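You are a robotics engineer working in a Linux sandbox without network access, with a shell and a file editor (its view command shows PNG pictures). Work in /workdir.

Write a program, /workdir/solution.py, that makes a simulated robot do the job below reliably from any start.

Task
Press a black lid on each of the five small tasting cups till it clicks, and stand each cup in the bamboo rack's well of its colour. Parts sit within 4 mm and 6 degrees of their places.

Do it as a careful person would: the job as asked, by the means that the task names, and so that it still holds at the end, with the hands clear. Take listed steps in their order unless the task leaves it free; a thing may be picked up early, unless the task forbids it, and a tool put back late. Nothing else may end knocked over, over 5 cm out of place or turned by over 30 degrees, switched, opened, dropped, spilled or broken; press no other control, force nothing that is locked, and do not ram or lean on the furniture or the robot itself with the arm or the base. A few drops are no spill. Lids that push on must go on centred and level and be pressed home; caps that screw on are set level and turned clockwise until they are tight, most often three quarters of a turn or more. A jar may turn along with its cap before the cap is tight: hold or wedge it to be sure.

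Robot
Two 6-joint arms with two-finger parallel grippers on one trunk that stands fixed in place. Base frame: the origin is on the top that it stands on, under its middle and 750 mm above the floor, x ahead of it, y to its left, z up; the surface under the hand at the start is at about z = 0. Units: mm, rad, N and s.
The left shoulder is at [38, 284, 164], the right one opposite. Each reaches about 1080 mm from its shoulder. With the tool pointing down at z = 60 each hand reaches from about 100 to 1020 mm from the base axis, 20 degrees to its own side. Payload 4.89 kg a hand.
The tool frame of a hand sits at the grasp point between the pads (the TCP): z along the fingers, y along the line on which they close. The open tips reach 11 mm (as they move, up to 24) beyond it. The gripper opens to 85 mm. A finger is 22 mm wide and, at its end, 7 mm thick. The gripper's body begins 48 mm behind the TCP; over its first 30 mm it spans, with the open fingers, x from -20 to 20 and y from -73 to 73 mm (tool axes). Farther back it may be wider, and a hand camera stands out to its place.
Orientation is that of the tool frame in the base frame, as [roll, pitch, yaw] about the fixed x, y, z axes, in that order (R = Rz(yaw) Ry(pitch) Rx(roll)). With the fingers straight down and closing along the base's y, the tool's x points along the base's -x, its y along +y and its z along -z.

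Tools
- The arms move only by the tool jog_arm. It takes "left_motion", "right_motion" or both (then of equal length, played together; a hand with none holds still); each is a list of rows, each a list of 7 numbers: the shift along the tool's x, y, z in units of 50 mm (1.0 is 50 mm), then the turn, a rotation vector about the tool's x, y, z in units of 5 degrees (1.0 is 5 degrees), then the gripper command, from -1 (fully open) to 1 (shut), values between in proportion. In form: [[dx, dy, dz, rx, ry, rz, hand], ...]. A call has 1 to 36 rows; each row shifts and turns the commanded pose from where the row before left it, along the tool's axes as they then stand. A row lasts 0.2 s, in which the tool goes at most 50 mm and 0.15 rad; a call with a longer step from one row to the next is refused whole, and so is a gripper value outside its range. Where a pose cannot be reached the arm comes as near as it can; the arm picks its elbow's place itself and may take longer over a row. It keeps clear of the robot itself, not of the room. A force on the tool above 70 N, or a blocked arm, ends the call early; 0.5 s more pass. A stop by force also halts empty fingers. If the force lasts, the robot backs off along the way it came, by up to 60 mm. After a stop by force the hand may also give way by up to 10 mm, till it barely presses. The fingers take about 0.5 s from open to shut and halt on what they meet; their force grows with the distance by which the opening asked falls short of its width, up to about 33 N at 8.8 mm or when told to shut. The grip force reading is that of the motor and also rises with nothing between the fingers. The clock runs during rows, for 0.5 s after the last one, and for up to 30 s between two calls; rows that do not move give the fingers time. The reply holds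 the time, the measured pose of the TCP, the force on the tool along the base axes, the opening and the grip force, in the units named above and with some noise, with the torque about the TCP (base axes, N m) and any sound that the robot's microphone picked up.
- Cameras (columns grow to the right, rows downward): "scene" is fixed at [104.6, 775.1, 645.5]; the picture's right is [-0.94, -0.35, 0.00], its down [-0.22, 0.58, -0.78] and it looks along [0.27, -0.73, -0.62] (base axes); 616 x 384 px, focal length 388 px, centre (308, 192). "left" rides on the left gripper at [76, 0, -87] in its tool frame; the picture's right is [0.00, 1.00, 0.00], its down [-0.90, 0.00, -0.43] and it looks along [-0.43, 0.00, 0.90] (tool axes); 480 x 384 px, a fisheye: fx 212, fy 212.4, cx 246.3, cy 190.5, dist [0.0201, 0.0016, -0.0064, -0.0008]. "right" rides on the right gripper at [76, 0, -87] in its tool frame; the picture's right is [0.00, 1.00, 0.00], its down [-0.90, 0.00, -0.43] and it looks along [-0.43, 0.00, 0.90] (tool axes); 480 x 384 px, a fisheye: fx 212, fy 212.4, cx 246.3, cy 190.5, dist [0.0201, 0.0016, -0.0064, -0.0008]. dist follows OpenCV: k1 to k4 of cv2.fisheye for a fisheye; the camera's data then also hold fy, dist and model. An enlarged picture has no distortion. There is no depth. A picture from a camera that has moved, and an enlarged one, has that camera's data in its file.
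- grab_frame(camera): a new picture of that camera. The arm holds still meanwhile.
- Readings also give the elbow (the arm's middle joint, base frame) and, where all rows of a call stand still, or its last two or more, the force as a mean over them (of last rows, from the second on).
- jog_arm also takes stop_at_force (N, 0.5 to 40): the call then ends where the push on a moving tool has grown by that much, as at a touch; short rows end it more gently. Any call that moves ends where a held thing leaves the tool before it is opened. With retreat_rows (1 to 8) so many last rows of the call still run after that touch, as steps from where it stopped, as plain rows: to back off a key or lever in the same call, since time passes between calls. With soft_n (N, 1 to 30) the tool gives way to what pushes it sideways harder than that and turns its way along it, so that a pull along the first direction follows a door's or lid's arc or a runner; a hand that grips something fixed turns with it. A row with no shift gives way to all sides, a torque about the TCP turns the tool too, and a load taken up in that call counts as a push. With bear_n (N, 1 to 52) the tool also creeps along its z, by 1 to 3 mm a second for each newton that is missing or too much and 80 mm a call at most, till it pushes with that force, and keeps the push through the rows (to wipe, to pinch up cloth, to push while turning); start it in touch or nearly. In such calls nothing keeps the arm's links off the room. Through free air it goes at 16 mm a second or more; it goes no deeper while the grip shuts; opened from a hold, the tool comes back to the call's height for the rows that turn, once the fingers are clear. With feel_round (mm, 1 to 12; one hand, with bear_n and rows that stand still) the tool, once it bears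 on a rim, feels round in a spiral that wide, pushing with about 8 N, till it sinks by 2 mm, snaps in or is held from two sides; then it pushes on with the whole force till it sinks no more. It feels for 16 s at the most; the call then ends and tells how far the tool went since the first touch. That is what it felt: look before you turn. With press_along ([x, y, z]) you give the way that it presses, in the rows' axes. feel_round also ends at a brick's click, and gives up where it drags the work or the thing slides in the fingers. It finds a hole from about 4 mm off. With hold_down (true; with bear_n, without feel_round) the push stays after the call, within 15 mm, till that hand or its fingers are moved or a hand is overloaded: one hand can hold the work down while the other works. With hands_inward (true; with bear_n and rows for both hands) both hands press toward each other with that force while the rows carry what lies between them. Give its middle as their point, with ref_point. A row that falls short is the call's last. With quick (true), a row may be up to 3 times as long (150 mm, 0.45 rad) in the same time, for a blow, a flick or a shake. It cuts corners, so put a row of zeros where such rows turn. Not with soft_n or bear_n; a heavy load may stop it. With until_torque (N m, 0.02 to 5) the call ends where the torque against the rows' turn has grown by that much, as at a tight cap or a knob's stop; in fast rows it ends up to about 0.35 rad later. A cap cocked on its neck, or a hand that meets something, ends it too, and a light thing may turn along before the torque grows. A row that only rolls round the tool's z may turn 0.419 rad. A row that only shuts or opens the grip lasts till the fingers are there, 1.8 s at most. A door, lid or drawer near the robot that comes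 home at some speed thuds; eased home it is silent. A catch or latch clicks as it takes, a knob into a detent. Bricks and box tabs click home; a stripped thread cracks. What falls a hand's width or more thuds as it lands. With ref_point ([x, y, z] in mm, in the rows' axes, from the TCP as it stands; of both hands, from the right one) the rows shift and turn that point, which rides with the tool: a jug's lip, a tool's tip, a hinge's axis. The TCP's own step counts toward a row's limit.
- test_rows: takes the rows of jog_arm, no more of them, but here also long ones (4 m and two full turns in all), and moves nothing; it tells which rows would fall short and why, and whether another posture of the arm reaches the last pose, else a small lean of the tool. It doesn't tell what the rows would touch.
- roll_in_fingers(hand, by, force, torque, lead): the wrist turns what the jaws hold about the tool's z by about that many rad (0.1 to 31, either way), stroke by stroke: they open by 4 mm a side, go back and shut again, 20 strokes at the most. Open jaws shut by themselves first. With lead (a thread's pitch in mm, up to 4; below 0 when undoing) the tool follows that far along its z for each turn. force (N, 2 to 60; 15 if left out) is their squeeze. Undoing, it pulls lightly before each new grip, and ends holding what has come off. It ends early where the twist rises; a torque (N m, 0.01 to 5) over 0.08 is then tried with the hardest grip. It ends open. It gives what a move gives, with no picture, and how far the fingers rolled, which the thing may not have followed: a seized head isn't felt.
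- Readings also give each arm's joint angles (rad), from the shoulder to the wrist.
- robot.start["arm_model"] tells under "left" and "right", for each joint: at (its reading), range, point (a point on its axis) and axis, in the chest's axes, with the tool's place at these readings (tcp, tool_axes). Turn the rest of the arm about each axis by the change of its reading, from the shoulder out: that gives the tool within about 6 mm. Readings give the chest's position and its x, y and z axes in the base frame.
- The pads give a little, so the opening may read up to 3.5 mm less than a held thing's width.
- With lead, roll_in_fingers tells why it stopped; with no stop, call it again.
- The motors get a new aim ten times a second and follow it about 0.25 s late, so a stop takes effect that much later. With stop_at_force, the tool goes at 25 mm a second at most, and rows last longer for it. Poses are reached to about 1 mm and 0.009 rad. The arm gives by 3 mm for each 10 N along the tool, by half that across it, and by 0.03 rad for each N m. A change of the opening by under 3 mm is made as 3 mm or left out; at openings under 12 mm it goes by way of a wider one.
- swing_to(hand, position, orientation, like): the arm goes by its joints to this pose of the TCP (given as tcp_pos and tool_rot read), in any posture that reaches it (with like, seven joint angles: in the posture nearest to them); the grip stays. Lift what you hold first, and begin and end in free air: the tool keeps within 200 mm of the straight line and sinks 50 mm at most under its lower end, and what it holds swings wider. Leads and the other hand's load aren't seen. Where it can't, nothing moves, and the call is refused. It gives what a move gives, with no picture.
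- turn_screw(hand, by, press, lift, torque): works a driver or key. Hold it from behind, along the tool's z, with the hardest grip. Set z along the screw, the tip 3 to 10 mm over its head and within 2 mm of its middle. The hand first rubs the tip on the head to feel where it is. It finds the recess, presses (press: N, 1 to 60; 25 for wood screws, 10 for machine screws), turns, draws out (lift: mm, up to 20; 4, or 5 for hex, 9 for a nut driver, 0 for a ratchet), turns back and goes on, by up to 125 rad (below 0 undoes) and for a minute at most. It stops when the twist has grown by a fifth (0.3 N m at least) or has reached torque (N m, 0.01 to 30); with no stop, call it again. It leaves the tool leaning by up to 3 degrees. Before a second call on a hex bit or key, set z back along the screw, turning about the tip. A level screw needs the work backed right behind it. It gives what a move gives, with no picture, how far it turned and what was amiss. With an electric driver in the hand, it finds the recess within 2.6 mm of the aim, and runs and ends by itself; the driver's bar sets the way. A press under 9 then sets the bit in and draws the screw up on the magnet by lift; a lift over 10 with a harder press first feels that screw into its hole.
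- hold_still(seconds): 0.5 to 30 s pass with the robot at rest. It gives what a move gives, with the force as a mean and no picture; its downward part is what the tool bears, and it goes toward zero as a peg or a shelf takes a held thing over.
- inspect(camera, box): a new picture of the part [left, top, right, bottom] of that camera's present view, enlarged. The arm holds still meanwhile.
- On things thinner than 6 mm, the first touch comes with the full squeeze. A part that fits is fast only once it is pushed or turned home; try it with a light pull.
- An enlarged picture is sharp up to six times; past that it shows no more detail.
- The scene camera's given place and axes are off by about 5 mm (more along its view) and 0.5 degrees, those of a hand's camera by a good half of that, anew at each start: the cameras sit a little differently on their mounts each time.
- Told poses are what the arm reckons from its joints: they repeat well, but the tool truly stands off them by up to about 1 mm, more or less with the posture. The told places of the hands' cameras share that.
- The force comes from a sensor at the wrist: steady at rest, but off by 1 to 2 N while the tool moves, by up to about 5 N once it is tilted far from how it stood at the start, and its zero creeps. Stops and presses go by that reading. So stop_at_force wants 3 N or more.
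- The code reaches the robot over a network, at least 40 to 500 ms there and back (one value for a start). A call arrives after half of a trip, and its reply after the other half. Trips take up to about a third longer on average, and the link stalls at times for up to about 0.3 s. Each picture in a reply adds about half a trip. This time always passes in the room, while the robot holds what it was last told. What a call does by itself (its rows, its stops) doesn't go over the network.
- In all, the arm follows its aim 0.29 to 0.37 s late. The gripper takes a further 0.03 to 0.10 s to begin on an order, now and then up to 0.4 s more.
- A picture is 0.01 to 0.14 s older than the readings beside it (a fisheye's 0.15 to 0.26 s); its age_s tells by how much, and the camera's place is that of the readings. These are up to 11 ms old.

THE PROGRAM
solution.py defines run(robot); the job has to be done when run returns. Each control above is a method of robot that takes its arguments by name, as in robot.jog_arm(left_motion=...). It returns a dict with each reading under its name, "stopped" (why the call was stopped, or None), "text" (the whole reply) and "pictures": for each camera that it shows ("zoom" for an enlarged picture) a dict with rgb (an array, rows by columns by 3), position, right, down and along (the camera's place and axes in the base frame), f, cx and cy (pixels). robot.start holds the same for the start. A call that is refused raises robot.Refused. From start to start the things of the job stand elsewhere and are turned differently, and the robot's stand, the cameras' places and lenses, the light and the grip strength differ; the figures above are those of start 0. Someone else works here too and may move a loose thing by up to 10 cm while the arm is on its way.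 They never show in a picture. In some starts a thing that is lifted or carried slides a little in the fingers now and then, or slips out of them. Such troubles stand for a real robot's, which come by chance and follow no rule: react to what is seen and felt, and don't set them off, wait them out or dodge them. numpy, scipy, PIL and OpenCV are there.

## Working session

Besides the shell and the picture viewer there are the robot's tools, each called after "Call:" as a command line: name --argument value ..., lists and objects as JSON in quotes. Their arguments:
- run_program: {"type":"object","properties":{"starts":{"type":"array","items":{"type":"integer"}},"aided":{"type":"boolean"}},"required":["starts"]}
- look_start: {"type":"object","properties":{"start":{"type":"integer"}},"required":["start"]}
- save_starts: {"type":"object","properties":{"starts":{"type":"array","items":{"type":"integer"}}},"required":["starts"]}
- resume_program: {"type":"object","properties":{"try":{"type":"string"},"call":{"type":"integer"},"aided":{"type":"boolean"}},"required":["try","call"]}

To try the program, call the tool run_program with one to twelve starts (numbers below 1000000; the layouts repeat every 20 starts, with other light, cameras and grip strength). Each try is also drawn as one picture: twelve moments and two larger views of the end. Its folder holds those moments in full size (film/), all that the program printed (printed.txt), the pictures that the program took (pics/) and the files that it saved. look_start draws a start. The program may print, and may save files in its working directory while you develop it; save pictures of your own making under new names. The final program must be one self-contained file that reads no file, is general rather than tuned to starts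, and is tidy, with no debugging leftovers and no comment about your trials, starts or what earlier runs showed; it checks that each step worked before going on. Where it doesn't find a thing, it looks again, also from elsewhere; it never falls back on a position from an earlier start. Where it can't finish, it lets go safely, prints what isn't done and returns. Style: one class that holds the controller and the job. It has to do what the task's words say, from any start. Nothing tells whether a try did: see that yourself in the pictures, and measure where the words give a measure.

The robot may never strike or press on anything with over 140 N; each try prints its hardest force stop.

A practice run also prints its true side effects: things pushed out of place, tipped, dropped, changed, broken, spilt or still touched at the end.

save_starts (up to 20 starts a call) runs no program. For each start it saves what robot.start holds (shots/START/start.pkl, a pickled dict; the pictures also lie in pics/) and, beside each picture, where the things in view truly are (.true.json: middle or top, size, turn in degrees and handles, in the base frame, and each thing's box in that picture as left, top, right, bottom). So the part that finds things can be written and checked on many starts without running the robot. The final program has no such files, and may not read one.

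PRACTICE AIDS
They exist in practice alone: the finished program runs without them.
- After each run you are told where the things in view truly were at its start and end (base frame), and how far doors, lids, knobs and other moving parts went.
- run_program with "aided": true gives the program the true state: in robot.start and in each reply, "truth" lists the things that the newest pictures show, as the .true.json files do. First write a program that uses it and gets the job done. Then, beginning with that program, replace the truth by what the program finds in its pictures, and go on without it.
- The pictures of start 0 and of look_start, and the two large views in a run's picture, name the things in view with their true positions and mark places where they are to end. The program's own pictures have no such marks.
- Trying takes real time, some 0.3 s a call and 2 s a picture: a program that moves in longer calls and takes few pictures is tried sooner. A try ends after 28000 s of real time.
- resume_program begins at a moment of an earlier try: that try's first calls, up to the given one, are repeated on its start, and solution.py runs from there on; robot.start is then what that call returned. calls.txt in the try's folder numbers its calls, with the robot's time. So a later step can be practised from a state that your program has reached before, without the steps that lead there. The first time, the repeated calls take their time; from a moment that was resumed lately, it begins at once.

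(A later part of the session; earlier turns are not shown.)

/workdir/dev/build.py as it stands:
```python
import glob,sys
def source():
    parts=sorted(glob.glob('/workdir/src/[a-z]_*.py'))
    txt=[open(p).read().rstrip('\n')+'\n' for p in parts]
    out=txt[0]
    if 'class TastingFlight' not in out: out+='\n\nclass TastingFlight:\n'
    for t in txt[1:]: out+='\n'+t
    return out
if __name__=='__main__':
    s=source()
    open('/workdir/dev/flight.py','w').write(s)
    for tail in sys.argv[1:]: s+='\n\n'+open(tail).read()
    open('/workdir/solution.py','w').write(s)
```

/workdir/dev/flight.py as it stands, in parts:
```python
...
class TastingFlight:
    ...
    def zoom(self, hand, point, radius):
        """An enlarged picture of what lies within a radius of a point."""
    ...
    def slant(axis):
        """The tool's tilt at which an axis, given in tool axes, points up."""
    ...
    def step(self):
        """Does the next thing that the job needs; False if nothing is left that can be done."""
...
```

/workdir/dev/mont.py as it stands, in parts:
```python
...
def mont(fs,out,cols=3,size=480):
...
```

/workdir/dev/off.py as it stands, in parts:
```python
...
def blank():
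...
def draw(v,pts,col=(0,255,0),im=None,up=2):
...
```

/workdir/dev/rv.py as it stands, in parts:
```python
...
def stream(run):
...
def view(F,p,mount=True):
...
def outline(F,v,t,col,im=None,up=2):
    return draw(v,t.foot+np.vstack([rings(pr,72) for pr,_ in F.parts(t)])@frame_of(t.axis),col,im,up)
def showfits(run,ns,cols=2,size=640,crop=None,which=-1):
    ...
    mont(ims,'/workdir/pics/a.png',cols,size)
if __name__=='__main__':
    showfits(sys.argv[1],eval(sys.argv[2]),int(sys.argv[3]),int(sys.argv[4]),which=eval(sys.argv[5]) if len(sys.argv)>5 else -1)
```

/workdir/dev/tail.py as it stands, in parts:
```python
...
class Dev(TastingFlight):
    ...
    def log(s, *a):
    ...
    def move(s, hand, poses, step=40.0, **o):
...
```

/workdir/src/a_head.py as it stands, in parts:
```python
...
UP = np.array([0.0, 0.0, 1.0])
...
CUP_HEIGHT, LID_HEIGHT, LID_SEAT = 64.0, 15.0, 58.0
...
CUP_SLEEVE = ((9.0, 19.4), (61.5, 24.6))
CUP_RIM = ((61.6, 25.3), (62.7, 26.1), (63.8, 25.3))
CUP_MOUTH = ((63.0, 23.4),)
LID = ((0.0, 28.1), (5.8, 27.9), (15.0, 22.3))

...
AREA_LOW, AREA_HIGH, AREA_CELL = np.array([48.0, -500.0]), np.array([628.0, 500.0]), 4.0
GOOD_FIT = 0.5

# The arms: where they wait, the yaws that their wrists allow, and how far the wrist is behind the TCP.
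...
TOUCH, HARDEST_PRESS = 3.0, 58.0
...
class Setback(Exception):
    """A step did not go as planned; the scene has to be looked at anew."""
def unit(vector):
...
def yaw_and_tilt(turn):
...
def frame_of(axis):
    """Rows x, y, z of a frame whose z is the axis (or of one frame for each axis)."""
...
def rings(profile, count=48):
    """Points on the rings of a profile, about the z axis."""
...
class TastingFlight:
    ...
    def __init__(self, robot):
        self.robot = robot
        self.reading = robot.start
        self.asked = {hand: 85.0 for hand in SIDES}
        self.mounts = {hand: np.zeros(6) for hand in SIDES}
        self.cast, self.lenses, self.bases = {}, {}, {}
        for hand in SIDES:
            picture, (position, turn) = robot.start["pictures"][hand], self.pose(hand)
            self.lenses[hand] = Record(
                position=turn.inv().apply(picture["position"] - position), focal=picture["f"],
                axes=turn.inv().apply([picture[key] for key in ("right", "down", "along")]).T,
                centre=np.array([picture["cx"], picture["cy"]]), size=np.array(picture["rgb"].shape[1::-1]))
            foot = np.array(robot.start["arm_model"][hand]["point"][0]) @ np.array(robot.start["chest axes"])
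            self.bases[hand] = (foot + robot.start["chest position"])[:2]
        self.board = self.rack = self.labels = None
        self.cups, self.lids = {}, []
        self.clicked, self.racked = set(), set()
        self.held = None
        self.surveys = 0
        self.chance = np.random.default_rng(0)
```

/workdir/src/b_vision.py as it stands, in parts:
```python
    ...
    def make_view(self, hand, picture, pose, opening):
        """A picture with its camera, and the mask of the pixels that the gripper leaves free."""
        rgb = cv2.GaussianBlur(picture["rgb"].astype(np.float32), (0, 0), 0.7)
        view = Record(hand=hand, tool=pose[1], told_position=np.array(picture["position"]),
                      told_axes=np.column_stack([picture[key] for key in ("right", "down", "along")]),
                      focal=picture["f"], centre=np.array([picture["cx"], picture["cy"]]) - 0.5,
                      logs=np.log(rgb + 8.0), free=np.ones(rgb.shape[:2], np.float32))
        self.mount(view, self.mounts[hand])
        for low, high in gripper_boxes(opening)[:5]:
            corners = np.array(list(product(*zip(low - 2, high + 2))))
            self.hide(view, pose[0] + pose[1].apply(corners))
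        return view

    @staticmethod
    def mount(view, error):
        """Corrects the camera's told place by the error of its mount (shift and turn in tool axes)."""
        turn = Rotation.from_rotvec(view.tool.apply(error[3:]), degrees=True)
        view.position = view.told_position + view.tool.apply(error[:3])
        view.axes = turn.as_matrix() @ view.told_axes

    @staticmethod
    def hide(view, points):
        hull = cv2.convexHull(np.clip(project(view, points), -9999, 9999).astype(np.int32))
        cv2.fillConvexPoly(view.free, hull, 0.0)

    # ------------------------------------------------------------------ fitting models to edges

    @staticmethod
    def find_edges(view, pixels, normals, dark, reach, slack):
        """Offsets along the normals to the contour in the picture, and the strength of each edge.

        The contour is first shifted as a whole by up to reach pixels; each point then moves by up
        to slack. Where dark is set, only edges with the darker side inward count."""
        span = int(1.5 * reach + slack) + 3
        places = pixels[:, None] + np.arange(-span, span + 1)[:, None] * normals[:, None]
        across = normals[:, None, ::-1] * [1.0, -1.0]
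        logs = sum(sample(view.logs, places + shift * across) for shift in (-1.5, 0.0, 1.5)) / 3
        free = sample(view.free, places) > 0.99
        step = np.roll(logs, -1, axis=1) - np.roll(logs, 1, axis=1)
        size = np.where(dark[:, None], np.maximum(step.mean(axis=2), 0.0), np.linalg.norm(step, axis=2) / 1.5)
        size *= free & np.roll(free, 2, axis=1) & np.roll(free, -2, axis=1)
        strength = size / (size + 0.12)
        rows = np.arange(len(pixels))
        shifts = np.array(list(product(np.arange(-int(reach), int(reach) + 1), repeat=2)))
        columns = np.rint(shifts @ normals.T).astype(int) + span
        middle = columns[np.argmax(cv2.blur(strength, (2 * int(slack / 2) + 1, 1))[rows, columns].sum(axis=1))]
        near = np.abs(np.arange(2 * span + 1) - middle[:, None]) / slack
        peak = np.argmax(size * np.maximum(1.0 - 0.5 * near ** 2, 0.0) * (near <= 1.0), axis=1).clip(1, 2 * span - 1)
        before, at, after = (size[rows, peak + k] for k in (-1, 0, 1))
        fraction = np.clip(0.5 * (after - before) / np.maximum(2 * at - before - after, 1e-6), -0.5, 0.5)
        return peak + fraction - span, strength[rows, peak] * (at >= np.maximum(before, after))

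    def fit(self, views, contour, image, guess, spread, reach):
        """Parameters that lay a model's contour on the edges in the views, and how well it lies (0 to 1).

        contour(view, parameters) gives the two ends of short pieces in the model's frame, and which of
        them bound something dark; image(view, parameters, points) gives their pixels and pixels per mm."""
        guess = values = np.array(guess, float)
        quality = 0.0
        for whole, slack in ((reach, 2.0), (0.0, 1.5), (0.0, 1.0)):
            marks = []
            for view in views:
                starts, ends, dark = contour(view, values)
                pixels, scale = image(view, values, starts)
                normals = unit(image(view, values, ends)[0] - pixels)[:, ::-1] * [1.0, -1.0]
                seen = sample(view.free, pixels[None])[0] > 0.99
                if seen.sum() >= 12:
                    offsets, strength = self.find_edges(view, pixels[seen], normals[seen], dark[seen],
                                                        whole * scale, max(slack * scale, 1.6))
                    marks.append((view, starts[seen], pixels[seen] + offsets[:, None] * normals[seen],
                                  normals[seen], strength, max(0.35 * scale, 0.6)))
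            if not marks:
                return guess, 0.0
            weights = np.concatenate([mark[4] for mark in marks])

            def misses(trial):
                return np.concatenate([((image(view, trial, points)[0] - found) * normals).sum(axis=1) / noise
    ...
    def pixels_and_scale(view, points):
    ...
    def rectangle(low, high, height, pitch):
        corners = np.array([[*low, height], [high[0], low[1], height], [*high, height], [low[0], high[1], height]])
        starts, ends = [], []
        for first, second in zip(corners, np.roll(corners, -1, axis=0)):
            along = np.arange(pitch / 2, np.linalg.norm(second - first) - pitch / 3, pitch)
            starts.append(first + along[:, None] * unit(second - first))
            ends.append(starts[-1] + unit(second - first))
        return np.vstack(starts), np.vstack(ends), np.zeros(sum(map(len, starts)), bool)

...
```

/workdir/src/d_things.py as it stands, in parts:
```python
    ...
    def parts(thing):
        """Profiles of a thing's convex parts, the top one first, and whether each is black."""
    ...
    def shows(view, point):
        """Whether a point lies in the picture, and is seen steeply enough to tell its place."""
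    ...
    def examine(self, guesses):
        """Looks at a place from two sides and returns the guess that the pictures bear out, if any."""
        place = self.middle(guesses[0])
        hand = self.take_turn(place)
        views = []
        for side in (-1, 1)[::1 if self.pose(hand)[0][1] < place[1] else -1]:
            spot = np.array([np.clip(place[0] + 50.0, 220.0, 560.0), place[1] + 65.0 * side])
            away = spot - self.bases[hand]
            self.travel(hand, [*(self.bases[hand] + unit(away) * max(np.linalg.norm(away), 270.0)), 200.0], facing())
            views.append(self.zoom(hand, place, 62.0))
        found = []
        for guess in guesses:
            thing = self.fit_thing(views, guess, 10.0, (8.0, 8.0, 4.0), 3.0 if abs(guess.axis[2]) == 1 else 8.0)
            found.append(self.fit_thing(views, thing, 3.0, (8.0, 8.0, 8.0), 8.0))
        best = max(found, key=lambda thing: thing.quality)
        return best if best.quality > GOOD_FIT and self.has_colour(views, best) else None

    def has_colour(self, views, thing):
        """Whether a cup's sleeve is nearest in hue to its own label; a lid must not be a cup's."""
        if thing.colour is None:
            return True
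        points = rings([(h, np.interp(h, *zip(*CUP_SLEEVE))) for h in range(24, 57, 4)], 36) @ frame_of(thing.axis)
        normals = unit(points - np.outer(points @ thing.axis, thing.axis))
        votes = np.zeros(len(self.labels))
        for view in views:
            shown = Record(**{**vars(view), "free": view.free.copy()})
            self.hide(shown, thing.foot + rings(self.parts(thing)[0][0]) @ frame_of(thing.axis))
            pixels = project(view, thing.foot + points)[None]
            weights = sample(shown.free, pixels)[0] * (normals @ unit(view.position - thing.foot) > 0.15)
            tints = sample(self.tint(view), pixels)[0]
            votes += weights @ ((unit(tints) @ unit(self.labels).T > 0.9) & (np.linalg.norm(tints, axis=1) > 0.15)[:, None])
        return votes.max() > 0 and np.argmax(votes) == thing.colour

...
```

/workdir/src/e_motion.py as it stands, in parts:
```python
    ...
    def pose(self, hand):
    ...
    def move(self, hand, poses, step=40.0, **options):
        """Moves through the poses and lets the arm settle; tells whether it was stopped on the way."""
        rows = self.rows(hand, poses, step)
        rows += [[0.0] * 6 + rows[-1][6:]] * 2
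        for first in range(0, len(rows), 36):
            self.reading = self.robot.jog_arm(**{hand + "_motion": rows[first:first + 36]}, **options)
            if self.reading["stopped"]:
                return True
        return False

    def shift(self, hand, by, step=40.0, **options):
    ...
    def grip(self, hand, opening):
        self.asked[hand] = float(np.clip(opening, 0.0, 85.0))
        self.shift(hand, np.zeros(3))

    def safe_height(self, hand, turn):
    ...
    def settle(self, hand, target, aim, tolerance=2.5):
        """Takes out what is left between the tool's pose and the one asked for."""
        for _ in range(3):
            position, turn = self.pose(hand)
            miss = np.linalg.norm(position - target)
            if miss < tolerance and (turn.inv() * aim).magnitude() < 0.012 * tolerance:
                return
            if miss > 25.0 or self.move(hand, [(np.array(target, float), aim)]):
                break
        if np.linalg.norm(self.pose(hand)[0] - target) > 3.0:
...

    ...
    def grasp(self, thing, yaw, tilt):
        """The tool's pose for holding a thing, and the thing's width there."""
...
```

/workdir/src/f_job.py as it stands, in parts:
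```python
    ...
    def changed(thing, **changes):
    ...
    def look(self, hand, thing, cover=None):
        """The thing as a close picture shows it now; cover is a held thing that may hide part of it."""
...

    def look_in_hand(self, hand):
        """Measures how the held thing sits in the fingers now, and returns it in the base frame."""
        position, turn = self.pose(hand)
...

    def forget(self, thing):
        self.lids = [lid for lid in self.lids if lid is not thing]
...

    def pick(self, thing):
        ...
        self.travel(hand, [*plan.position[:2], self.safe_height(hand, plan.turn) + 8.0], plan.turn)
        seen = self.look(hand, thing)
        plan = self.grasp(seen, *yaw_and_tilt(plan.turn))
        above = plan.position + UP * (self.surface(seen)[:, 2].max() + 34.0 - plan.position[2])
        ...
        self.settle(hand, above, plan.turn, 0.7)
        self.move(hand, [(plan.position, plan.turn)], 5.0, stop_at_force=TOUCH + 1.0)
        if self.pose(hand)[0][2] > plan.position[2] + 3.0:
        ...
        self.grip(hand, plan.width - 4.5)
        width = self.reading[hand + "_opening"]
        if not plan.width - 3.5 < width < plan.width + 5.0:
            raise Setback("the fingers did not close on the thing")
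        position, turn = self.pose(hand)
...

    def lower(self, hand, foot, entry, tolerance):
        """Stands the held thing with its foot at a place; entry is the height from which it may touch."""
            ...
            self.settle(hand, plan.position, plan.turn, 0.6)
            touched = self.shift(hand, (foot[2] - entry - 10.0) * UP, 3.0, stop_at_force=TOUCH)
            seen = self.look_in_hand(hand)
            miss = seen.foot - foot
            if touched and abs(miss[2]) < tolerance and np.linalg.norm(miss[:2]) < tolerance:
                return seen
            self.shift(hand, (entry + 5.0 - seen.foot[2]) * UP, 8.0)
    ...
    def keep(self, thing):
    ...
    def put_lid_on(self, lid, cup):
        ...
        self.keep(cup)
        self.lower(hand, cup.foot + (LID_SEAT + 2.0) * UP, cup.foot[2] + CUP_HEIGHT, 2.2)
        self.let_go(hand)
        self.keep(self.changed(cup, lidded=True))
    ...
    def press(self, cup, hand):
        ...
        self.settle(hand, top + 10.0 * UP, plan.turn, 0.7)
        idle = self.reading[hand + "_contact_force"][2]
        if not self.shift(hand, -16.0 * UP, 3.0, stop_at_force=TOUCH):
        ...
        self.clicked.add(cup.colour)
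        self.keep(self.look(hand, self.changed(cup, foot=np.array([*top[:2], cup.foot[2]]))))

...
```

```bash
cd /workdir && python3 - <<'EOF'
p='src/a_head.py'; s=open(p).read()
s=s.replace("LID = ((0.0, 28.1), (5.8, 27.9), (15.0, 22.3))","LID = ((0.0, 28.6), (6.0, 28.1), (8.2, 27.35), (8.2, 23.95), (16.0, 22.0), (14.6, 19.15), (12.2, 18.0))")
open(p,'w').write(s)
p='src/b_vision.py'; s=open(p).read()
s=s.replace('''    def find_edges(view, pixels, normals, dark, reach, slack):
        """Offsets along the normals to the contour in the picture, and the strength of each edge.

        The contour is first shifted as a whole by up to reach pixels; each point then moves by up
        to slack. Where dark is set, only edges with the darker side inward count."""''','''    def find_edges(view, pixels, normals, reach, slack):
        """Offsets along the normals to the contour in the picture, and the strength of each edge.

        The contour is first shifted as a whole by up to reach pixels; each point then moves by up to slack."""''')
s=s.replace('''        size = np.where(dark[:, None], np.maximum(step.mean(axis=2), 0.0), np.linalg.norm(step, axis=2) / 1.5)
''','''        size = np.maximum(np.linalg.norm(step, axis=2) / 1.5 - view.grain * np.exp(-logs.mean(axis=2)), 0.0)
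''')
s=s.replace('''logs=np.log(rgb + 8.0), free=np.ones(rgb.shape[:2], np.float32))
''','''logs=np.log(rgb + 8.0), free=np.ones(rgb.shape[:2], np.float32),
                      grain=1.5 * np.median(np.abs(rgb[2:] - rgb[:-2])))
''')
s=s.replace('''    def fit(self, views, contour, image, guess, spread, reach):
        """Parameters that lay a model's contour on the edges in the views, and how well it lies (0 to 1).

        contour(view, parameters) gives the two ends of short pieces in the model's frame, and which of
        them bound something dark; image(view, parameters, points) gives their pixels and pixels per mm."""''','''    def fit(self, views, contour, image, guess, spread, reach, slack=2.0):
        """Parameters that lay a model's contour on the edges in the views, and how well it lies (0 to 1).

        contour(view, parameters) gives the two ends of short pieces in the model's frame;
        image(view, parameters, points) gives their pixels and the pixels per mm."""''')
s=s.replace("for whole, slack in ((reach, 2.0), (0.0, 1.5), (0.0, 1.0)):","for whole, play in ((reach, slack), (0.0, 0.75 * slack), (0.0, 0.6 * slack)):")
s=s.replace("starts, ends, dark = contour(view, values)","starts, ends = contour(view, values)")
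s=s.replace('''self.find_edges(view, pixels[seen], normals[seen], dark[seen],
                                                        whole * scale, max(slack * scale, 1.6))''','''self.find_edges(view, pixels[seen], normals[seen], whole * scale, max(play * scale, 1.6))''')
s=s.replace("return np.vstack(starts), np.vstack(ends), np.zeros(sum(map(len, starts)), bool)","return np.vstack(starts), np.vstack(ends)")
open(p,'w').write(s)

p='src/d_things.py'; s=open(p).read()
a=s.index("    @staticmethod\n    def parts(thing):"); b=s.index("    @staticmethod\n    def shows(view, point):")
s=s[:a]+'''    @staticmethod
    def top_of(thing):
        """The profile of a lid, or of the lid or the rim on a cup."""
        if thing.colour is None:
            return np.array(LID)
        return np.array(LID) + [LID_SEAT, 0.0] if thing.lidded else np.array(CUP_RIM)

    def surface(self, thing):
        """Points on the rings of a thing, in the base frame."""
        profile = [*self.top_of(thing), *CUP_SLEEVE * (thing.colour is not None)]
        return thing.foot + rings(profile, 24) @ frame_of(thing.axis)

    @staticmethod
    def lid_edges(eye, either_side):
        """Pieces of a lid's rings that its own shell does not hide from an eye."""
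        points = rings(LID, 48)
        rays = points[:, None] + unit(eye - points)[:, None] * np.geomspace(0.7, 50.0, 12)[:, None]
        radii = np.linalg.norm(rays[..., :2], axis=2)
        height = rays[..., 2] - np.interp(radii, *np.array(LID)[::-1].T[::-1])
        under = ((height < -0.3) & (radii < LID[0][1])).any(axis=1)
        points = points[~under | (either_side & (height < 0.3).all(axis=1))]
        return points, points + unit(np.cross(UP, points))

    @staticmethod
    def outline(profile, eye):
        """Pieces of the outline of a convex body of revolution, as seen from an eye."""
        points = rings(profile, 72)
        local = (points - eye) @ frame_of(unit(points.mean(axis=0) - eye)).T
        flat = (1000.0 * local[:, :2] / local[:, 2:]).astype(np.float32)
        order = cv2.convexHull(flat, returnPoints=False).ravel()
        order = np.append(order, order[0])
        length = np.append(0.0, np.cumsum(np.linalg.norm(np.diff(flat[order], axis=0), axis=1)))
        along = (np.arange(64) + 0.5) / 64
        first, middle, second = (np.column_stack([np.interp((along + lead) * length[-1], length, column)
                                                  for column in points[order].T]) for lead in (-0.007, 0.0, 0.007))
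        return middle, middle + second - first

    def edges(self, thing, eye):
        """The pieces of edges that a thing shows to an eye, in its own frame."""
        if thing.colour is None:
            return self.lid_edges(eye, True)
        if thing.lidded:
            pieces = [np.array(self.lid_edges(eye - LID_SEAT * UP, False)) + LID_SEAT * UP]
        else:
            pieces = [self.outline(CUP_RIM, eye)] + [self.outline(CUP_MOUTH, eye)] * int(unit(eye - CUP_HEIGHT * UP)[2] > 0.3)
        sleeve, top = np.array(self.outline(CUP_SLEEVE, eye)), self.top_of(thing)
        height, radius = top[np.argmax(top[:, 1])]
        crossing = sleeve[0] + (eye - sleeve[0]) * ((height - sleeve[0, :, 2]) / (eye[2] - sleeve[0, :, 2]))[:, None]
        shown = (np.linalg.norm(crossing[:, :2], axis=1) > radius + 1.0) | (eye[2] < height)
        return np.concatenate([*pieces, sleeve[:, shown & (sleeve[0, :, 2] < height - 2.0)]], axis=1)

    def fit_thing(self, views, thing, reach, shift, lean):
        """The thing laid on its edges in the views; shift and lean tell how sure its pose is."""
        frame = frame_of(thing.axis)
        pivot = np.array([0.0, 0.0, 8.0 if thing.colour is None else CUP_HEIGHT - 2.0])

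        def placed(values, points):
            turned = Rotation.from_rotvec([*values[3:], 0.0], degrees=True).apply(points - pivot)
            return thing.foot + values[:3] + (turned + pivot) @ frame

        def contour(view, values):
            origin = placed(values, np.zeros(3))
            return self.edges(thing, (placed(values, np.eye(3)) - origin) @ (view.position - origin))

        def image(view, values, points):
            return self.pixels_and_scale(view, placed(values, points))

        views = [view for view in views if self.shows(view, thing.foot + pivot @ frame)]
        slack = 1.2 if thing.colour is None or thing.lidded else 2.0
        values, quality = self.fit(views, contour, image, np.zeros(5), np.array([*shift, lean, lean]), reach, slack)
        foot, head = placed(values, np.array([[0.0, 0.0, 0.0], [0.0, 0.0, 1.0]]))
        return Record(**{**vars(thing), "foot": foot, "axis": head - foot, "quality": quality})

'''+s[b:]
s=s.replace("rings(self.parts(thing)[0][0])","rings(self.top_of(thing))")
open(p,'w').write(s)
p='dev/rv.py'; s=open(p).read()
s=s.replace("return draw(v,t.foot+np.vstack([rings(pr,72) for pr,_ in F.parts(t)])@frame_of(t.axis),col,im,up)","fr=frame_of(t.axis); return draw(v,t.foot+F.edges(t,fr@(v.position-t.foot))[0]@fr,col,im,up)")
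s=s.replace("if __name__=='__main__':",'''def err(F,t,truth):
    best=None
    for u in truth:
        if ('sip lid' if t.colour is None else 'tasting cup') in u['name']:
            e=F.middle(t)-u['centre']
            if best is None or np.linalg.norm(e)<np.linalg.norm(best[0]): best=(e,u['tilt'])
    return best
def desc(t): return '%s%s %s ax%s q%.2f' % ('lid' if t.colour is None else 'GYRBP'[t.colour], '+' * t.lidded, t.foot.round(1), (np.degrees(t.axis[:2]).round(1) if t.axis[2] > .9 else (t.axis * 100).round()), getattr(t, 'quality', 0))
if __name__=='__main__':''')
open(p,'w').write(s)
EOF
cd dev && cat > t10.py <<'EOF'
from rv import *
import time
P,Fs=stream('012'); F=blank()
G={}
for f in Fs:
    if f['by']=='examine' and f['args'][0]==10: G.setdefault(tuple(f['fit']),[]).append(f['guess'])
for k,gs in list(G.items())[:11]:
    V=[view(F,P[n]) for n in k]; out=[]; t0=time.time()
    for g in gs:
        g=Record(**g); t=F.fit_thing(V,g,10.,(8,8,4.),3. if abs(g.axis[2])==1 else 8.); out.append(F.fit_thing(V,t,3.,(8,8,8.),8.))
    b=max(out,key=lambda t:t.quality); print(k,round(V[0].grain,2),desc(b),err(F,b,P[k[0]]['truth'])[0].round(1),[int(t.quality*100) for t in out],round(time.time()-t0,1))
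ims=[]
for n in (119,121,122,123,124,125,126):
    v=view(F,P[n]); t=P[n]['tool']; pos=np.array(t['right_tcp_pos']); turn=Rotation.from_euler('xyz',t['right_tool_rot'])
    g=Record(colour=None,lidded=False,foot=pos+turn.apply([0.4,0,21.3]),axis=turn.apply([0,0,-1.]))
    b=F.fit_thing([v],g,6.,(6,6,6.),8.); b2=F.fit_thing([v],b,2.,(6,6,6.),8.)
    print(n,desc(b),desc(b2),err(F,b2,P[n]['truth']),turn.inv().apply(b2.foot-pos).round(1),round(F.slant(turn.inv().apply(b2.axis)),1))
    if n in(119,123): ims.append(outline(F,v,b2,(0,255,0))[150:750,150:800].copy())
mont(ims,'/workdir/pics/a.png',2,600)
EOF
python3 t10.py
```

```text
(20, 21) 1.4 G [336.  -60.5  12.3] ax[-0.3  0.1] q0.87 [-1.1 -0.5  0.3] [86, 33, 32, 42, 12, 10, 20, 18] 0.8
(22, 23) 1.46 Y [ 271.1 -148.    12.3] ax[-0.6  0.1] q0.67 [-1.3 -0.   0.3] [67, 30, 22, 25, 24, 12, 22, 16] 0.9
(24, 25) 2.16 R [232.  102.4  11.2] ax[0.5 0.2] q0.73 [ 1.2 -0.5 -0.8] [73, 32, 27, 22, 21, 21, 17, 8] 0.8
(26, 27) 1.86 B [539.9 180.6  19.4] ax[97.  1. 23.] q0.15 [273.   36.8 -17.2] [15, 11, 9, 7, 11, 14, 8, 8] 0.9
(28, 29) 1.43 B [224.3 -65.5  12.1] ax[0.5 0.2] q0.88 [-1.4 -0.4  0.1] [25, 16, 88, 33, 21, 18, 31, 39] 0.9
(30, 31) 2.21 P [299.3 143.7  12.1] ax[0.  0.2] q0.89 [ 1.3 -0.3  0.1] [88, 32, 31, 38, 21, 13, 20, 21] 0.8
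(32, 33) 1.29 lid [ 320.  -323.2   12.1] ax[ 1.1 -0.6] q0.73 [-0.8 -0.3 -0.4] [72, 42] 0.2
(34, 35) 1.96 lid [409.2 244.   11.9] ax[ 0.3 -0.1] q0.82 [ 1.3 -0.  -0.6] [82, 43] 0.2
(36, 37) 1.34 lid [ 437.9 -287.2   12. ] ax[ 1.1 -0.5] q0.73 [-0.9 -0.3 -0.5] [72, 41] 0.2
(38, 39) 1.9 lid [310.2 300.5  12.1] ax[ 0.4 -0.3] q0.78 [ 1.3  0.4 -0.4] [78, 43] 0.2
(40, 41) 2.04 lid [509.4 314.1  11.7] ax[ 0.4 -0. ] q0.80 [ 1.4  0.1 -0.8] [80, 42] 0.2
119 lid [ 394.4 -246.2  117. ] ax[-2.9  0.2] q0.78 lid [ 394.4 -246.3  117. ] ax[-2.8  0.5] q0.79 (array([-0.94085315, -0.19442259, -0.52985833]), 2) [ 0.8 -0.4 20.7] 1.4
121 lid [ 350.7 -220.2   79. ] ax[-7.5  3. ] q0.81 lid [ 350.6 -220.1   79.1] ax[-7.4  3. ] q0.79 (array([-1.34667687,  0.24811735, -0.48929131]), 7) [ 0.7 -0.3 20.6] 0.3
122 lid [ 353.4 -221.9   75.5] ax[-7.1  5.6] q0.50 lid [ 352.7 -221.6   76. ] ax[-5.8  5.2] q0.49 (array([-0.06492448, -0.87585583,  0.4001478 ]), 2) [-1.3 -0.9 20.3] -0.7
123 lid [ 351.2 -220.7   76.9] ax[-6.9  4.7] q0.48 lid [ 350.8 -220.5   77.2] ax[-5.8  4. ] q0.48 (array([ 0.03401583, -0.96084289, -0.36937647]), 3) [-1.2 -0.7 20.4] -0.9
124 lid [ 354.  -222.9   74.8] ax[-7.2  6.9] q0.47 lid [ 354.  -223.    74.6] ax[-6.8  6.8] q0.45 (array([ 0.13520584, -1.1476245 , -0.0420143 ]), 3) [-2.1 -0.9 20.4] 0.8
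125 lid [ 353.3 -222.6   74. ] ax[-6.6  6.9] q0.48 lid [ 352.9 -222.8   74. ] ax[-5.5  7.6] q0.48 (array([ 0.19420317, -0.8245836 , -0.58869884]), 2) [-1.4 -1.4 20.5] -0.9
126 lid [ 353.8 -222.7   71.7] ax[-6.6  7.4] q0.48 lid [ 353.5 -222.9   71.8] ax[-5.8  8.4] q0.48 (array([ 0.77827033, -0.83069816, -0.81823941]), 2) [-1.7 -1.6 20.6] -0.1
```

```bash
cd /workdir && python3 - <<'EOF'
p='src/a_head.py'; s=open(p).read()
s=s.replace("GOOD_FIT = 0.5\n","GOOD_FIT, SURE_FIT = 0.5, 0.68\n")
s=s.replace("        self.surveys = 0\n","        self.surveys = self.clicks = 0\n")
open(p,'w').write(s)

p='src/e_motion.py'; s=open(p).read()
s=s.replace('''            if self.reading["stopped"]:
''','''            self.clicks += "snap" in str(self.reading.get("heard"))
            if self.reading["stopped"]:
''')
s=s.replace('''        self.shift(hand, np.zeros(3))
''','''        for _ in range(3):
            if not self.shift(hand, np.zeros(3)):
                break
''')
open(p,'w').write(s)

p='src/f_job.py'; s=open(p).read()
a=s.index("    def look_in_hand(self, hand):"); b=s.index("    def forget(self, thing):")
s=s[:a]+'''    def holds(self, hand):
        return self.reading[hand + "_finger_force"] > 1.0 and self.reading[hand + "_opening"] > 30.0

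    def look_in_hand(self, hand):
        """Measures how the held thing sits in the fingers now, and returns it in the base frame."""
        if not self.holds(hand):
            raise Setback("a thing has left the fingers")
        position, turn = self.pose(hand)
        thing = self.changed(self.held, foot=position + turn.apply(self.held.foot), axis=turn.apply(self.held.axis))
        view = self.zoom(hand, self.middle(thing), 55.0)
        seen = self.fit_thing([view], thing, 3.0, (2.0, 2.0, 1.0), 2.0)
        if seen.quality < SURE_FIT:
            pads, fits = position + turn.apply([0.0, 0.0, 14.0]), []
            for angle, slide in product(range(-24, 25, 6), (-5.0, 0.0, 5.0, 10.0)):
                twist = Rotation.from_rotvec(turn.apply([0.0, angle, 0.0]), degrees=True)
                guess = self.changed(thing, foot=pads + twist.apply(thing.foot - pads) - slide * UP, axis=twist.apply(thing.axis))
                fits.append(self.fit_thing([view], guess, 10.0, (6.0,) * 3, 6.0))
            best = self.fit_thing([view], max(fits, key=lambda fit: fit.quality), 2.0, (3.0,) * 3, 4.0)
            seen = best if best.quality > seen.quality + 0.08 else seen
        if seen.quality < GOOD_FIT:
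            raise Setback("the held thing is not to be made out")
        self.held = self.changed(seen, foot=turn.inv().apply(seen.foot - position), axis=turn.inv().apply(seen.axis))
        return seen

'''+s[b:]
a=s.index("        seen = self.look(hand, thing)\n"); b=s.index("        self.move(hand, [(plan.position, plan.turn)], 5.0")
s=s[:a]+'''        seen = thing
        for _ in range(4):
            before, seen = seen, self.look(hand, seen)
            plan = self.grasp(seen, *yaw_and_tilt(plan.turn))
            above = np.array([*plan.position[:2], self.surface(seen)[:, 2].max() + 30.0])
            if before is not thing and np.linalg.norm(before.foot - seen.foot) < 2.0:
                break
            self.move(hand, [(np.array([*above[:2], self.pose(hand)[0][2]]), plan.turn), (above, plan.turn)], 25.0)
        self.settle(hand, above, plan.turn, 0.7)
'''+s[b:]
s=s.replace('''        width = self.reading[hand + "_opening"]
        if not plan.width - 3.5 < width < plan.width + 5.0:
''','''        width = self.reading[hand + "_opening"]
        if not self.holds(hand) or width > plan.width + 5.0:
''')
s=s.replace('''            touched = self.shift(hand, (foot[2] - entry - 10.0) * UP, 3.0, stop_at_force=TOUCH)
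''','''            clicks = self.clicks
            touched = self.shift(hand, (foot[2] - entry - 10.0) * UP, 2.0, stop_at_force=TOUCH)
''')
s=s.replace('''            if touched and abs(miss[2]) < tolerance and np.linalg.norm(miss[:2]) < tolerance:
''','''            if self.clicks > clicks or touched and max(abs(miss[2]), np.linalg.norm(miss[:2])) < tolerance:
''')
s=s.replace('''        self.lower(hand, cup.foot + (LID_SEAT + 2.0) * UP, cup.foot[2] + CUP_HEIGHT, 2.2)
''','''        clicks = self.clicks
        self.lower(hand, cup.foot + (LID_SEAT + 2.0) * UP, cup.foot[2] + CUP_HEIGHT, 2.2)
        if self.clicks > clicks:
            self.clicked.add(cup.colour)
''')
a=s.index("        idle = self.reading[hand"); b=s.index("        self.keep(self.look(hand, self.changed(cup, foot=np.array([*top[:2]")
s=s[:a]+'''        idle, clicks = self.reading[hand + "_contact_force"][2], self.clicks
        if not self.shift(hand, -16.0 * UP, 2.0, stop_at_force=TOUCH):
            raise Setback("there is no lid under the fingers")
        most = 15.0 if cup.colour in self.clicked else HARDEST_PRESS
        while self.clicks == clicks and abs(self.reading[hand + "_contact_force"][2] - idle) < most:
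            if self.shift(hand, -2.5 * UP) or self.pose(hand)[0][2] < top[2] - 8.0:
                break
        self.shift(hand, 60.0 * UP, 15.0)
        if self.clicks > clicks:
            self.clicked.add(cup.colour)
        if cup.colour not in self.clicked:
            raise Setback("a lid did not click")
'''+s[b:]
open(p,'w').write(s)
EOF
python3 dev/build.py dev/tail.py && python3 -c "import solution"
```

```text
(no output)
```

Call:
run_program --starts '[1]' --aided true

```text
start 1: the program ran to its end; ended at 1100 s after 593 calls; force stops 0; side effects: none; picture: runs/013_start1/film.png
truly, at the start (base frame, mm): green tasting cup middle [337.0, -60.0, 44.0], turned 131.0 degrees; yellow tasting cup middle [272.0, -148.0, 44.0], turned 27.0 degrees; red tasting cup middle [231.0, 103.0, 44.0], turned 30.0 degrees; blue tasting cup middle [226.0, -65.0, 44.0], turned 121.0 degrees; purple tasting cup middle [298.0, 144.0, 44.0], turned 162.0 degrees; small sip lid middle [408.0, 244.0, 20.0], turned -90.0 degrees; small sip lid middle [508.0, 314.0, 20.0], turned -65.0 degrees; small sip lid middle [321.0, -323.0, 20.0], turned -123.0 degrees; small sip lid middle [439.0, -287.0, 20.0], turned 124.0 degrees; small sip lid middle [309.0, 300.0, 20.0], turned -21.0 degrees; tasting flight leaflet middle [671.0, -85.0, 133.0], turned -87.0 degrees; sip flap middle [791.0, 188.0, 162.0], turned to 0.0 degrees (shut 0.0, open 184.0); cup lid middle [789.0, 215.0, 153.0], turned 4.0 degrees; sip flap middle [798.0, 318.0, 162.0], turned to 0.0 degrees (shut 0.0, open 184.0); cup lid middle [794.0, 345.0, 153.0], turned 7.0 degrees; bamboo tasting rack middle [458.0, -26.0, 25.0], turned -90.0 degrees
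truly, at the end (base frame, mm): green tasting cup middle [468.0, 126.0, 50.0], turned 147.0 degrees; yellow tasting cup middle [468.0, 49.0, 50.0], turned 148.0 degrees; red tasting cup middle [468.0, -26.0, 50.0], turned -29.0 degrees; blue tasting cup middle [468.0, -101.0, 50.0], turned 70.0 degrees; purple tasting cup middle [467.0, -179.0, 50.0], turned -138.0 degrees; small sip lid middle [467.0, -179.0, 84.0], turned -60.0 degrees; small sip lid middle [468.0, -101.0, 84.0], turned -94.0 degrees; small sip lid middle [468.0, 49.0, 84.0], turned -84.0 degrees; small sip lid middle [468.0, 126.0, 84.0], turned 124.0 degrees; small sip lid middle [468.0, -26.0, 84.0], turned -83.0 degrees; cup lid middle [794.0, 345.0, 153.0], turned 7.0 degrees; sip flap middle [798.0, 318.0, 162.0], turned to 0.0 degrees (shut 0.0, open 184.0); water jug middle [565.0, -660.0, 95.0], turned -90.0 degrees; cup lid middle [789.0, 215.0, 153.0], turned 4.0 degrees; sip flap middle [843.0, -291.0, 162.0], turned to 0.0 degrees (shut 0.0, open 184.0); sip flap middle [791.0, 188.0, 162.0], turned to 0.0 degrees (shut 0.0, open 184.0)
truly, parts that move: sip flap turns from 0 (shut) to 184 (open) degrees: 0 at the start, 0 to 0 on the way, 0 at the end; sip flap turns from 0 (shut) to 184 (open) degrees: 0 at the start, 0 to 0 on the way, 0 at the end; sip flap turns from 0 (shut) to 184 (open) degrees: 0 at the start, 0 to 0 on the way, 0 at the end; sip flap turns from 0 (shut) to 184 (open) degrees: 0 at the start, 0 to 0 on the way, 0 at the end; sip flap turns from 0 (shut) to 184 (open) degrees: 0 at the start, 0 to 0 on the way, 0 at the end; sip flap turns from 0 (shut) to 184 (open) degrees: 0 at the start, 0 to 0 on the way, 0 at the end; sip flap turns from 0 (shut) to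 184 (open) degrees: 0 at the start, 0 to 0 on the way, 0 at the end
Looking again: a thing is not where it was
Not done: the cup for well 1 from the left was not found; the cup for well 2 from the left was not found; the cup for well 4 from the left was not found; the cup for well 5 from the left was not found
['238s:look']
```

```bash
cd /workdir && cut -c1-200 runs/013_start1/log.txt | sed -n '14,75p' | grep -v ' examine '; echo ...; cut -c1-200 runs/013_start1/log.txt | tail -62 | head -45
```

```text
 192.1 pick R [232.1 102.5  12.1] ax[0.3 0.1] q0.75
 192.1    choose left (array([232.5, 102.6,  81.1]), array([-15.,  -0.]), 'room 19.7')
 197.6    look p42 R [232.7 102.6  12.6] ax[-0.2  0.1] q0.82 err[ 1.6 -0.3  0.6] t0 [82] 
 200.4    look p43 R [232.8 102.9  12.9] ax[-0.6 -0.1] q0.75 err[ 1.5 -0.1  0.9] t0 [75] 
 205.4      mv l f [231.7, 102.8, 81.7] F [-0.2, 0.0, 0.4] op 66.3 ask 66.0 0.0  
 207.3      mv l grip [231.7, 102.8, 82.1] F [-1.0, 0.1, 2.4] op 48.0 ask 47.5 2.4  
 209.7 put_down left
 209.7    choose left (array([256.6,  41.2,  81.2]), array([-15.,   1.]), 'room 23.0')
 212.6 lower left [257.   41.1  12. ] 15.0 4.0
 215.1    look_in_hand p44 R [257.8  41.8  19.6] ax[ 0.  -0.2] q0.69 err[ 1.9 -0.4  0.6] t1 [69] R [-1.8  0.3 69.8] ax[   1.   -0. -100.] q0.69
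 220.0      mv l lower [255.9, 41.0, 80.7] F [-1.1, 0.2, 0.3] op 48.0 ask 47.5 2.0 stopped in row 7 (left hand): the force on the tool changed  
 220.0    look_in_hand p45 R [257.4  41.   13. ] ax[-0.7  0.1] q0.69 err[ 2.1 -1.  -0. ] t0 [69] R [-2.1  0.6 67.7] ax[   2.   -0. -100.] q0.69
 222.6      mv l grip [256.0, 41.0, 80.9] F [-1.0, 0.3, 0.4] op 60.1 ask 60.0 0.1  
 224.7    look p46 R [256.4  41.5  12.6] ax[-0.3 -0. ] q0.78 err[ 1.2 -0.5  0.6] t0 [78] 
 224.7 pick B [224.4 -65.5  12.4] ax[0.5 0.2] q0.93
 229.7    choose right (array([224.9, -65.3,  81.4]), array([-0., -0.]), 'room 24.2')
 234.7    look p47 B [224.  -65.1  12.8] ax[0.6 0.1] q0.89 err[-1.7 -0.   0.8] t0 [89] 
 237.6 !! look a thing is not where it was pic 49 ['B [217.6 -61.1  12.7] ax[0.7 0. ] q0.14', 'B [217.2 -56.4  12.6] ax[ 0.8 -0. ] q0.16']
 237.6 recover
 240.9      mv r grip [225.4, -65.0, 107.3] F [-0.8, -0.4, 0.4] op 74.1 ask 74.0 0.0  
 247.8 survey
 374.3 put_lid_on lid [409.5 243.9  11.9] ax[-0.1 -0. ] q0.77 P [299.5 143.8  11.8] ax[-0.1  0. ] q0.86
 374.3 pick lid [409.5 243.9  11.9] ax[-0.1 -0. ] q0.77
 374.3    choose left (array([409.5, 243.9,  33.4]), array([30., -0.]), 'room 27.6')
 378.5    look p84 lid [409.4 244.1  11.9] ax[0.1 0.1] q0.88 err[ 1.4  0.1 -0.6] t0 [88] 
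 381.7    look p85 lid [409.7 244.4  11.9] ax[-0.  0.] q0.80 err[ 1.7  0.4 -0.6] t0 [80] 
 386.7      mv l f [409.6, 244.4, 33.0] F [-0.3, 0.4, 1.0] op 72.5 ask 72.0 0.1  
 388.6      mv l grip [409.6, 244.4, 33.0] F [-0.2, 0.4, 1.3] op 57.7 ask 53.5 19.8  
 390.9    choose left (array([299.4, 143.8,  92.9]), array([-0., -0.]), 'room 37.8')
 394.8    look_in_hand p86 lid [353.7 144.5 118.2] ax[-0.8 -0.4] q0.78 err[ 1.6  0.5 -0.3] t0 [78] lid [-0.3  0.1 20.8] ax[   1.   -1. -100.] q0.78
 394.8    look p87 P [299.8 143.8  11.2] ax[-0.1  0.1] q0.87 err[ 1.8 -0.1 -0.8] t0 [87] 
 394.8 lower left [299.8 143.8  71.2] 75.23020173286906 2.2
 398.7    look_in_hand p88 lid [300.1 143.4  79.6] ax[-0.  -0.4] q0.75 err[2.1 0.3 0.1] t1 [75] lid [-0.5  0.3 20.9] ax[   1.   -1. -100.] q0.75
 403.7      mv l lower [300.2, 143.5, 92.2] F [-0.1, 0.3, 1.6] op 57.4 ask 53.5 19.5 stopped in row 8 (left hand): the force on the tool changed  
 403.7    look_in_hand p89 lid [300.3 143.8  71.3] ax[ 0.1 -0.3] q0.75 err[ 2.3 -0.2 -0.2] t1 [75] lid [-0.3  0.3 20.9] ax[   1.   -0. -100.] q0.75
 406.4      mv l grip [300.2, 143.6, 92.2] F [-0.3, 0.4, 0.1] op 69.8 ask 69.4 0.1  
 408.5 press P+ [299.8 143.8  11.2] ax[-0.1  0.1] q0.87 left
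 408.5    choose left (array([299.8, 143.8, 108.5]), array([-15.,  -0.]), 'room 52.4')
 410.9      mv l press [299.6, 143.9, 153.6] F [-0.8, 0.1, 0.0] op 0.0 ask 0.0 30.8  
 410.9    look p90 P+ [299.1 144.   13.3] ax[ 0.3 -0.1] q0.87 err[ 1.2 -0.1  1.3] t0 [87] 
 415.7      mv l press [299.4, 144.3, 110.7] F [0.6, 0.7, 2.0] op 0.0 ask 0.0 31.0 stopped in row 7 (left hand): the force on the tool changed  
 417.5      mv l press [299.7, 144.1, 110.3] F [0.3, 0.1, 7.7] op 0.0 ask 0.0 30.8  
 419.2      mv l press [300.5, 143.5, 110.0] F [-0.5, 0.6, 13.3] op 0.0 ask 0.0 30.9  
 420.9      mv l press [300.4, 143.4, 109.8] F [0.2, 0.8, 18.7] op 0.0 ask 0.0 30.9  
 422.7      mv l press [300.8, 143.5, 108.7] F [-1.1, 1.3, 21.4] op 0.0 ask 0.0 30.7  snap
 425.0      mv l press [299.2, 144.0, 160.9] F [0.2, 0.2, -0.4] op 0.0 ask 0.0 31.1  
 425.0    look p91 P+ [301.1 142.7  11.9] ax[0.1 0. ] q0.88 err[ 2.2 -0.3 -0.1] t0 [88] 
 425.0 put_lid_on lid [ 320.1 -323.    11.7] ax[ 1.  -0.5] q0.80 Y [ 271.1 -148.2   12.1] ax[-0.2 -0. ] q0.90
 425.0 pick lid [ 320.1 -323.    11.7] ax[ 1.  -0.5] q0.80
 429.7    choose right (array([ 320.2, -323. ,   33.4]), array([15., -0.]), 'room 74.9')
...
 762.2    look_in_hand p140 R+ [481.3 -78.5  98.2] ax[0.1 0. ] q0.70 err[ 1.4 -1.5  0.2] t0 [70] R+ [ 0.3  1.  67.6] ax[   0.   -0. -100.] q0.70
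 762.2 lower left [468.3 -26.6  18. ] 38.0 3.0
 766.3    look_in_hand p142 R+ [468.7 -25.8  42.4] ax[-0.2 -0.2] q0.74 err[ 1.5 -0.9  0.4] t0 [74] R+ [ 0.6  0.8 67.4] ax[   0.   -0. -100.] q0.74
 774.6      mv l lower [468.1, -27.7, 85.9] F [0.2, -0.9, 1.0] op 57.4 ask 53.5 19.3 stopped in row 16 (left hand): the force on the tool changed 
 774.6    look_in_hand p143 R+ [469.2 -27.1  17.9] ax[-0.2  0.1] q0.69 err[ 1.1 -1.1 -0.1] t0 [69] R+ [ 0.1  0.9 68. ] ax[   1.    0. -100.] q0.69
 777.2      mv l grip [468.0, -27.6, 85.9] F [-0.2, -0.6, -0.2] op 69.1 ask 69.4 0.0  
 779.4    look p144 R+ [469.1 -26.4  18.1] ax[ 0.2 -0.6] q0.79 err[ 1.2 -0.7  0.1] t0 [79] 
 779.4 put_in_well B+ [281.1 -77.   12.1] ax[-0.   0.3] q0.85
 779.4 pick B+ [281.1 -77.   12.1] ax[-0.   0.3] q0.85
 784.4    choose right (array([281.1, -76.7,  80. ]), array([15., -0.]), 'room 116.0')
 788.9    look p145 B+ [278.9 -76.4  12.2] ax[-0.   0.1] q0.89 err[-1.1 -0.4  0.2] t0 [89] 
 791.6    look p146 B+ [278.9 -76.3  12.3] ax[-0.1  0.1] q0.83 err[-1.2 -0.2  0.3] t0 [83] 
 795.4      mv r f [279.1, -75.7, 79.9] F [0.1, -0.3, 0.8] op 73.2 ask 72.0 0.0  
 797.3      mv r grip [279.1, -75.6, 80.3] F [-0.5, -0.3, 1.3] op 57.7 ask 53.5 19.7  
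 799.7    choose right (array([ 468.8, -103. ,   86. ]), array([-45.,   0.]), 'room 14.6')
 804.0    look_in_hand p147 B+ [ 506.8 -141.    98.9] ax[ 0. -0.] q0.79 err[-1.2 -0.  -0.1] t0 [79] B+ [ 0.  -0.6 67.9] ax[   1.    0. -100.] q0.79
 804.0 lower right [ 466.3 -101.9   18. ] 38.0 3.0
 808.2    look_in_hand p149 B+ [ 466.6 -101.3   42.6] ax[ 0.1 -0. ] q0.76 err[-1.3 -0.4 -0.4] t0 [76] B+ [ 0.1 -1.  67.8] ax[   1.    0. -100.] q0.76
 812.9      mv r lower [467.6, -101.2, 86.0] F [0.0, -0.5, 2.1] op 57.7 ask 53.5 19.3 stopped in row 16 (right hand): the force on the tool change 
 812.9    look_in_hand p150 B+ [ 467.  -101.7   18.3] ax[-0.   0.3] q0.79 err[-1.  -0.6  0.3] t0 [79] B+ [-0.3 -1.  67.7] ax[   1.    1. -100.] q0.79
 815.6      mv r grip [467.5, -101.3, 86.0] F [-0.3, -0.7, 0.7] op 69.8 ask 69.7 0.1  
 817.7    look p151 B+ [ 466.6 -100.7   17.7] ax[ 0.4 -0.4] q0.82 err[-1.2  0.1 -0.3] t0 [82] 
 817.7 put_in_well P+ [301.1 142.7  11.9] ax[0.1 0. ] q0.88
 817.7 pick P+ [301.1 142.7  11.9] ax[0.1 0. ] q0.88
 821.9    choose left (array([301.3, 142.7,  79.8]), array([-15.,  -0.]), 'room 96.2')
 826.5    look p152 P+ [301.  142.9  12.2] ax[ 0.1 -0.1] q0.84 err[ 2.  -0.1  0.2] t0 [84] 
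 829.1    look p153 P+ [301.1 142.8  12.1] ax[ 0.1 -0. ] q0.84 err[ 2.2 -0.2  0.1] t0 [84] 
 833.0      mv l f [301.5, 142.8, 79.6] F [0.3, 0.2, 0.2] op 71.9 ask 72.0 0.0  
 835.1      mv l grip [301.5, 142.7, 80.0] F [0.8, 0.3, 0.4] op 57.4 ask 53.5 19.1  
 837.5    choose left (array([ 466.6, -177.7,   85.9]), array([45., -0.]), 'room 15.6')
 841.9    look_in_hand p154 P+ [ 506.4 -138.7   97.3] ax[ 0.4 -0.2] q0.81 err[ 0.6 -0.8  0.3] t1 [81] P+ [ 1.1  0.  67.5] ax[  -1.   -0. -100.] q0.81
 841.9 lower left [ 468.1 -179.    18. ] 38.0 3.0
 846.0    look_in_hand p156 P+ [ 468.2 -178.9   42.7] ax[-0.  -0.3] q0.84 err[ 1.2 -0.   0.7] t1 [84] P+ [ 0.9 -0.4 67.7] ax[  -1.   -0. -100.] q0.84
 850.8      mv l lower [468.5, -178.7, 86.1] F [-0.2, 0.0, 1.8] op 57.4 ask 53.5 18.8 stopped in row 16 (left hand): the force on the tool changed 
 850.8    look_in_hand p157 P+ [ 468.8 -178.6   18.2] ax[-0.2 -0.7] q0.79 err[1.7 0.  0.2] t0 [79] P+ [ 0.4 -0.2 67.9] ax[   0.   -1. -100.] q0.79
 853.5      mv l grip [468.4, -178.7, 86.2] F [-0.2, 0.4, 0.2] op 69.1 ask 69.4 0.1  
 855.6    look p158 P+ [ 467.7 -179.6   18.1] ax[0.4 0.5] q0.84 err[ 0.9 -0.4  0.1] t0 [84] 
 861.0 survey
 902.8    examine p172 None  [83 84] 
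 909.0    examine p174 None  [76 74] 
 919.5    examine p176 None  [ 7 11 13 16 15 23 12 10] 
 927.1    examine p178 R+ [466.  -25.7  18. ] ax[ 0.8 -0.5] q0.77 err[-1.5  0.1  0. ] t0 [77 77] 
 933.1    examine p180 None  [81 82] 
 943.1    examine p182 None  [12 12 14 13  9  8  8  9] 
 954.0    examine p184 None  [12 10 12 14 13 12 10 12] 
```

```bash
cd /workdir && python3 - <<'EOF'
p='src/d_things.py'; s=open(p).read()
s=s.replace("spot = np.array([np.clip(place[0] + 50.0, 220.0, 560.0), place[1] + 65.0 * side])","spot = np.array([np.clip(place[0] - 15.0, 220.0, 560.0), place[1] + 95.0 * side])")
open(p,'w').write(s)
EOF
cat > dev/sum.py <<'EOF'
import sys,glob,re
for d in sorted(glob.glob(f'/workdir/runs/{sys.argv[1]}*')):
    out=[]
    for l in open(d+'/log.txt'):
        w=l.split(); t=w[0].split('.')[0]
        if w[1]=='!!' or w[1]=='##': out.append('\n   '+t+' '+' '.join(w[1:])[:170]+'\n   ')
        elif w[1]=='survey': out.append('S@'+t)
        elif w[1] in('put_down','recover','flip','lay_down'): out.append(w[1])
        elif w[1]=='put_lid_on': out.append('L'+re.findall(r' ([GYRBP])\+? ',l)[0])
        elif w[1]=='put_in_well': out.append('W'+w[2][0])
        elif w[1]=='mv' and 'snap' in w[-1]: out.append('snap%.0f'%float(l.split('F [')[1].split(']')[0].split(',')[2]))
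        elif w[1]=='mv' and ('thud' in l or 'left the tool' in l): out.append('<%s %s %s>'%(t,w[3],'thud' if 'thud' in l else 'left'))
    print(d.split('/')[-1],' '.join(out))
EOF
python3 dev/sum.py 013; python3 dev/build.py dev/tail.py && python3 -c "import solution"
```

```text
013_start1 S@9 put_down 
   237 !! look a thing is not where it was pic 49 ['B [217.6 -61.1 12.7] ax[0.7 0. ] q0.14', 'B [217.2 -56.4 12.6] ax[ 0.8 -0. ] q0.16']
    recover S@247 LP snap21 LY snap8 LG snap20 LR snap14 LB snap19 WG WY WR WB WP S@861
```

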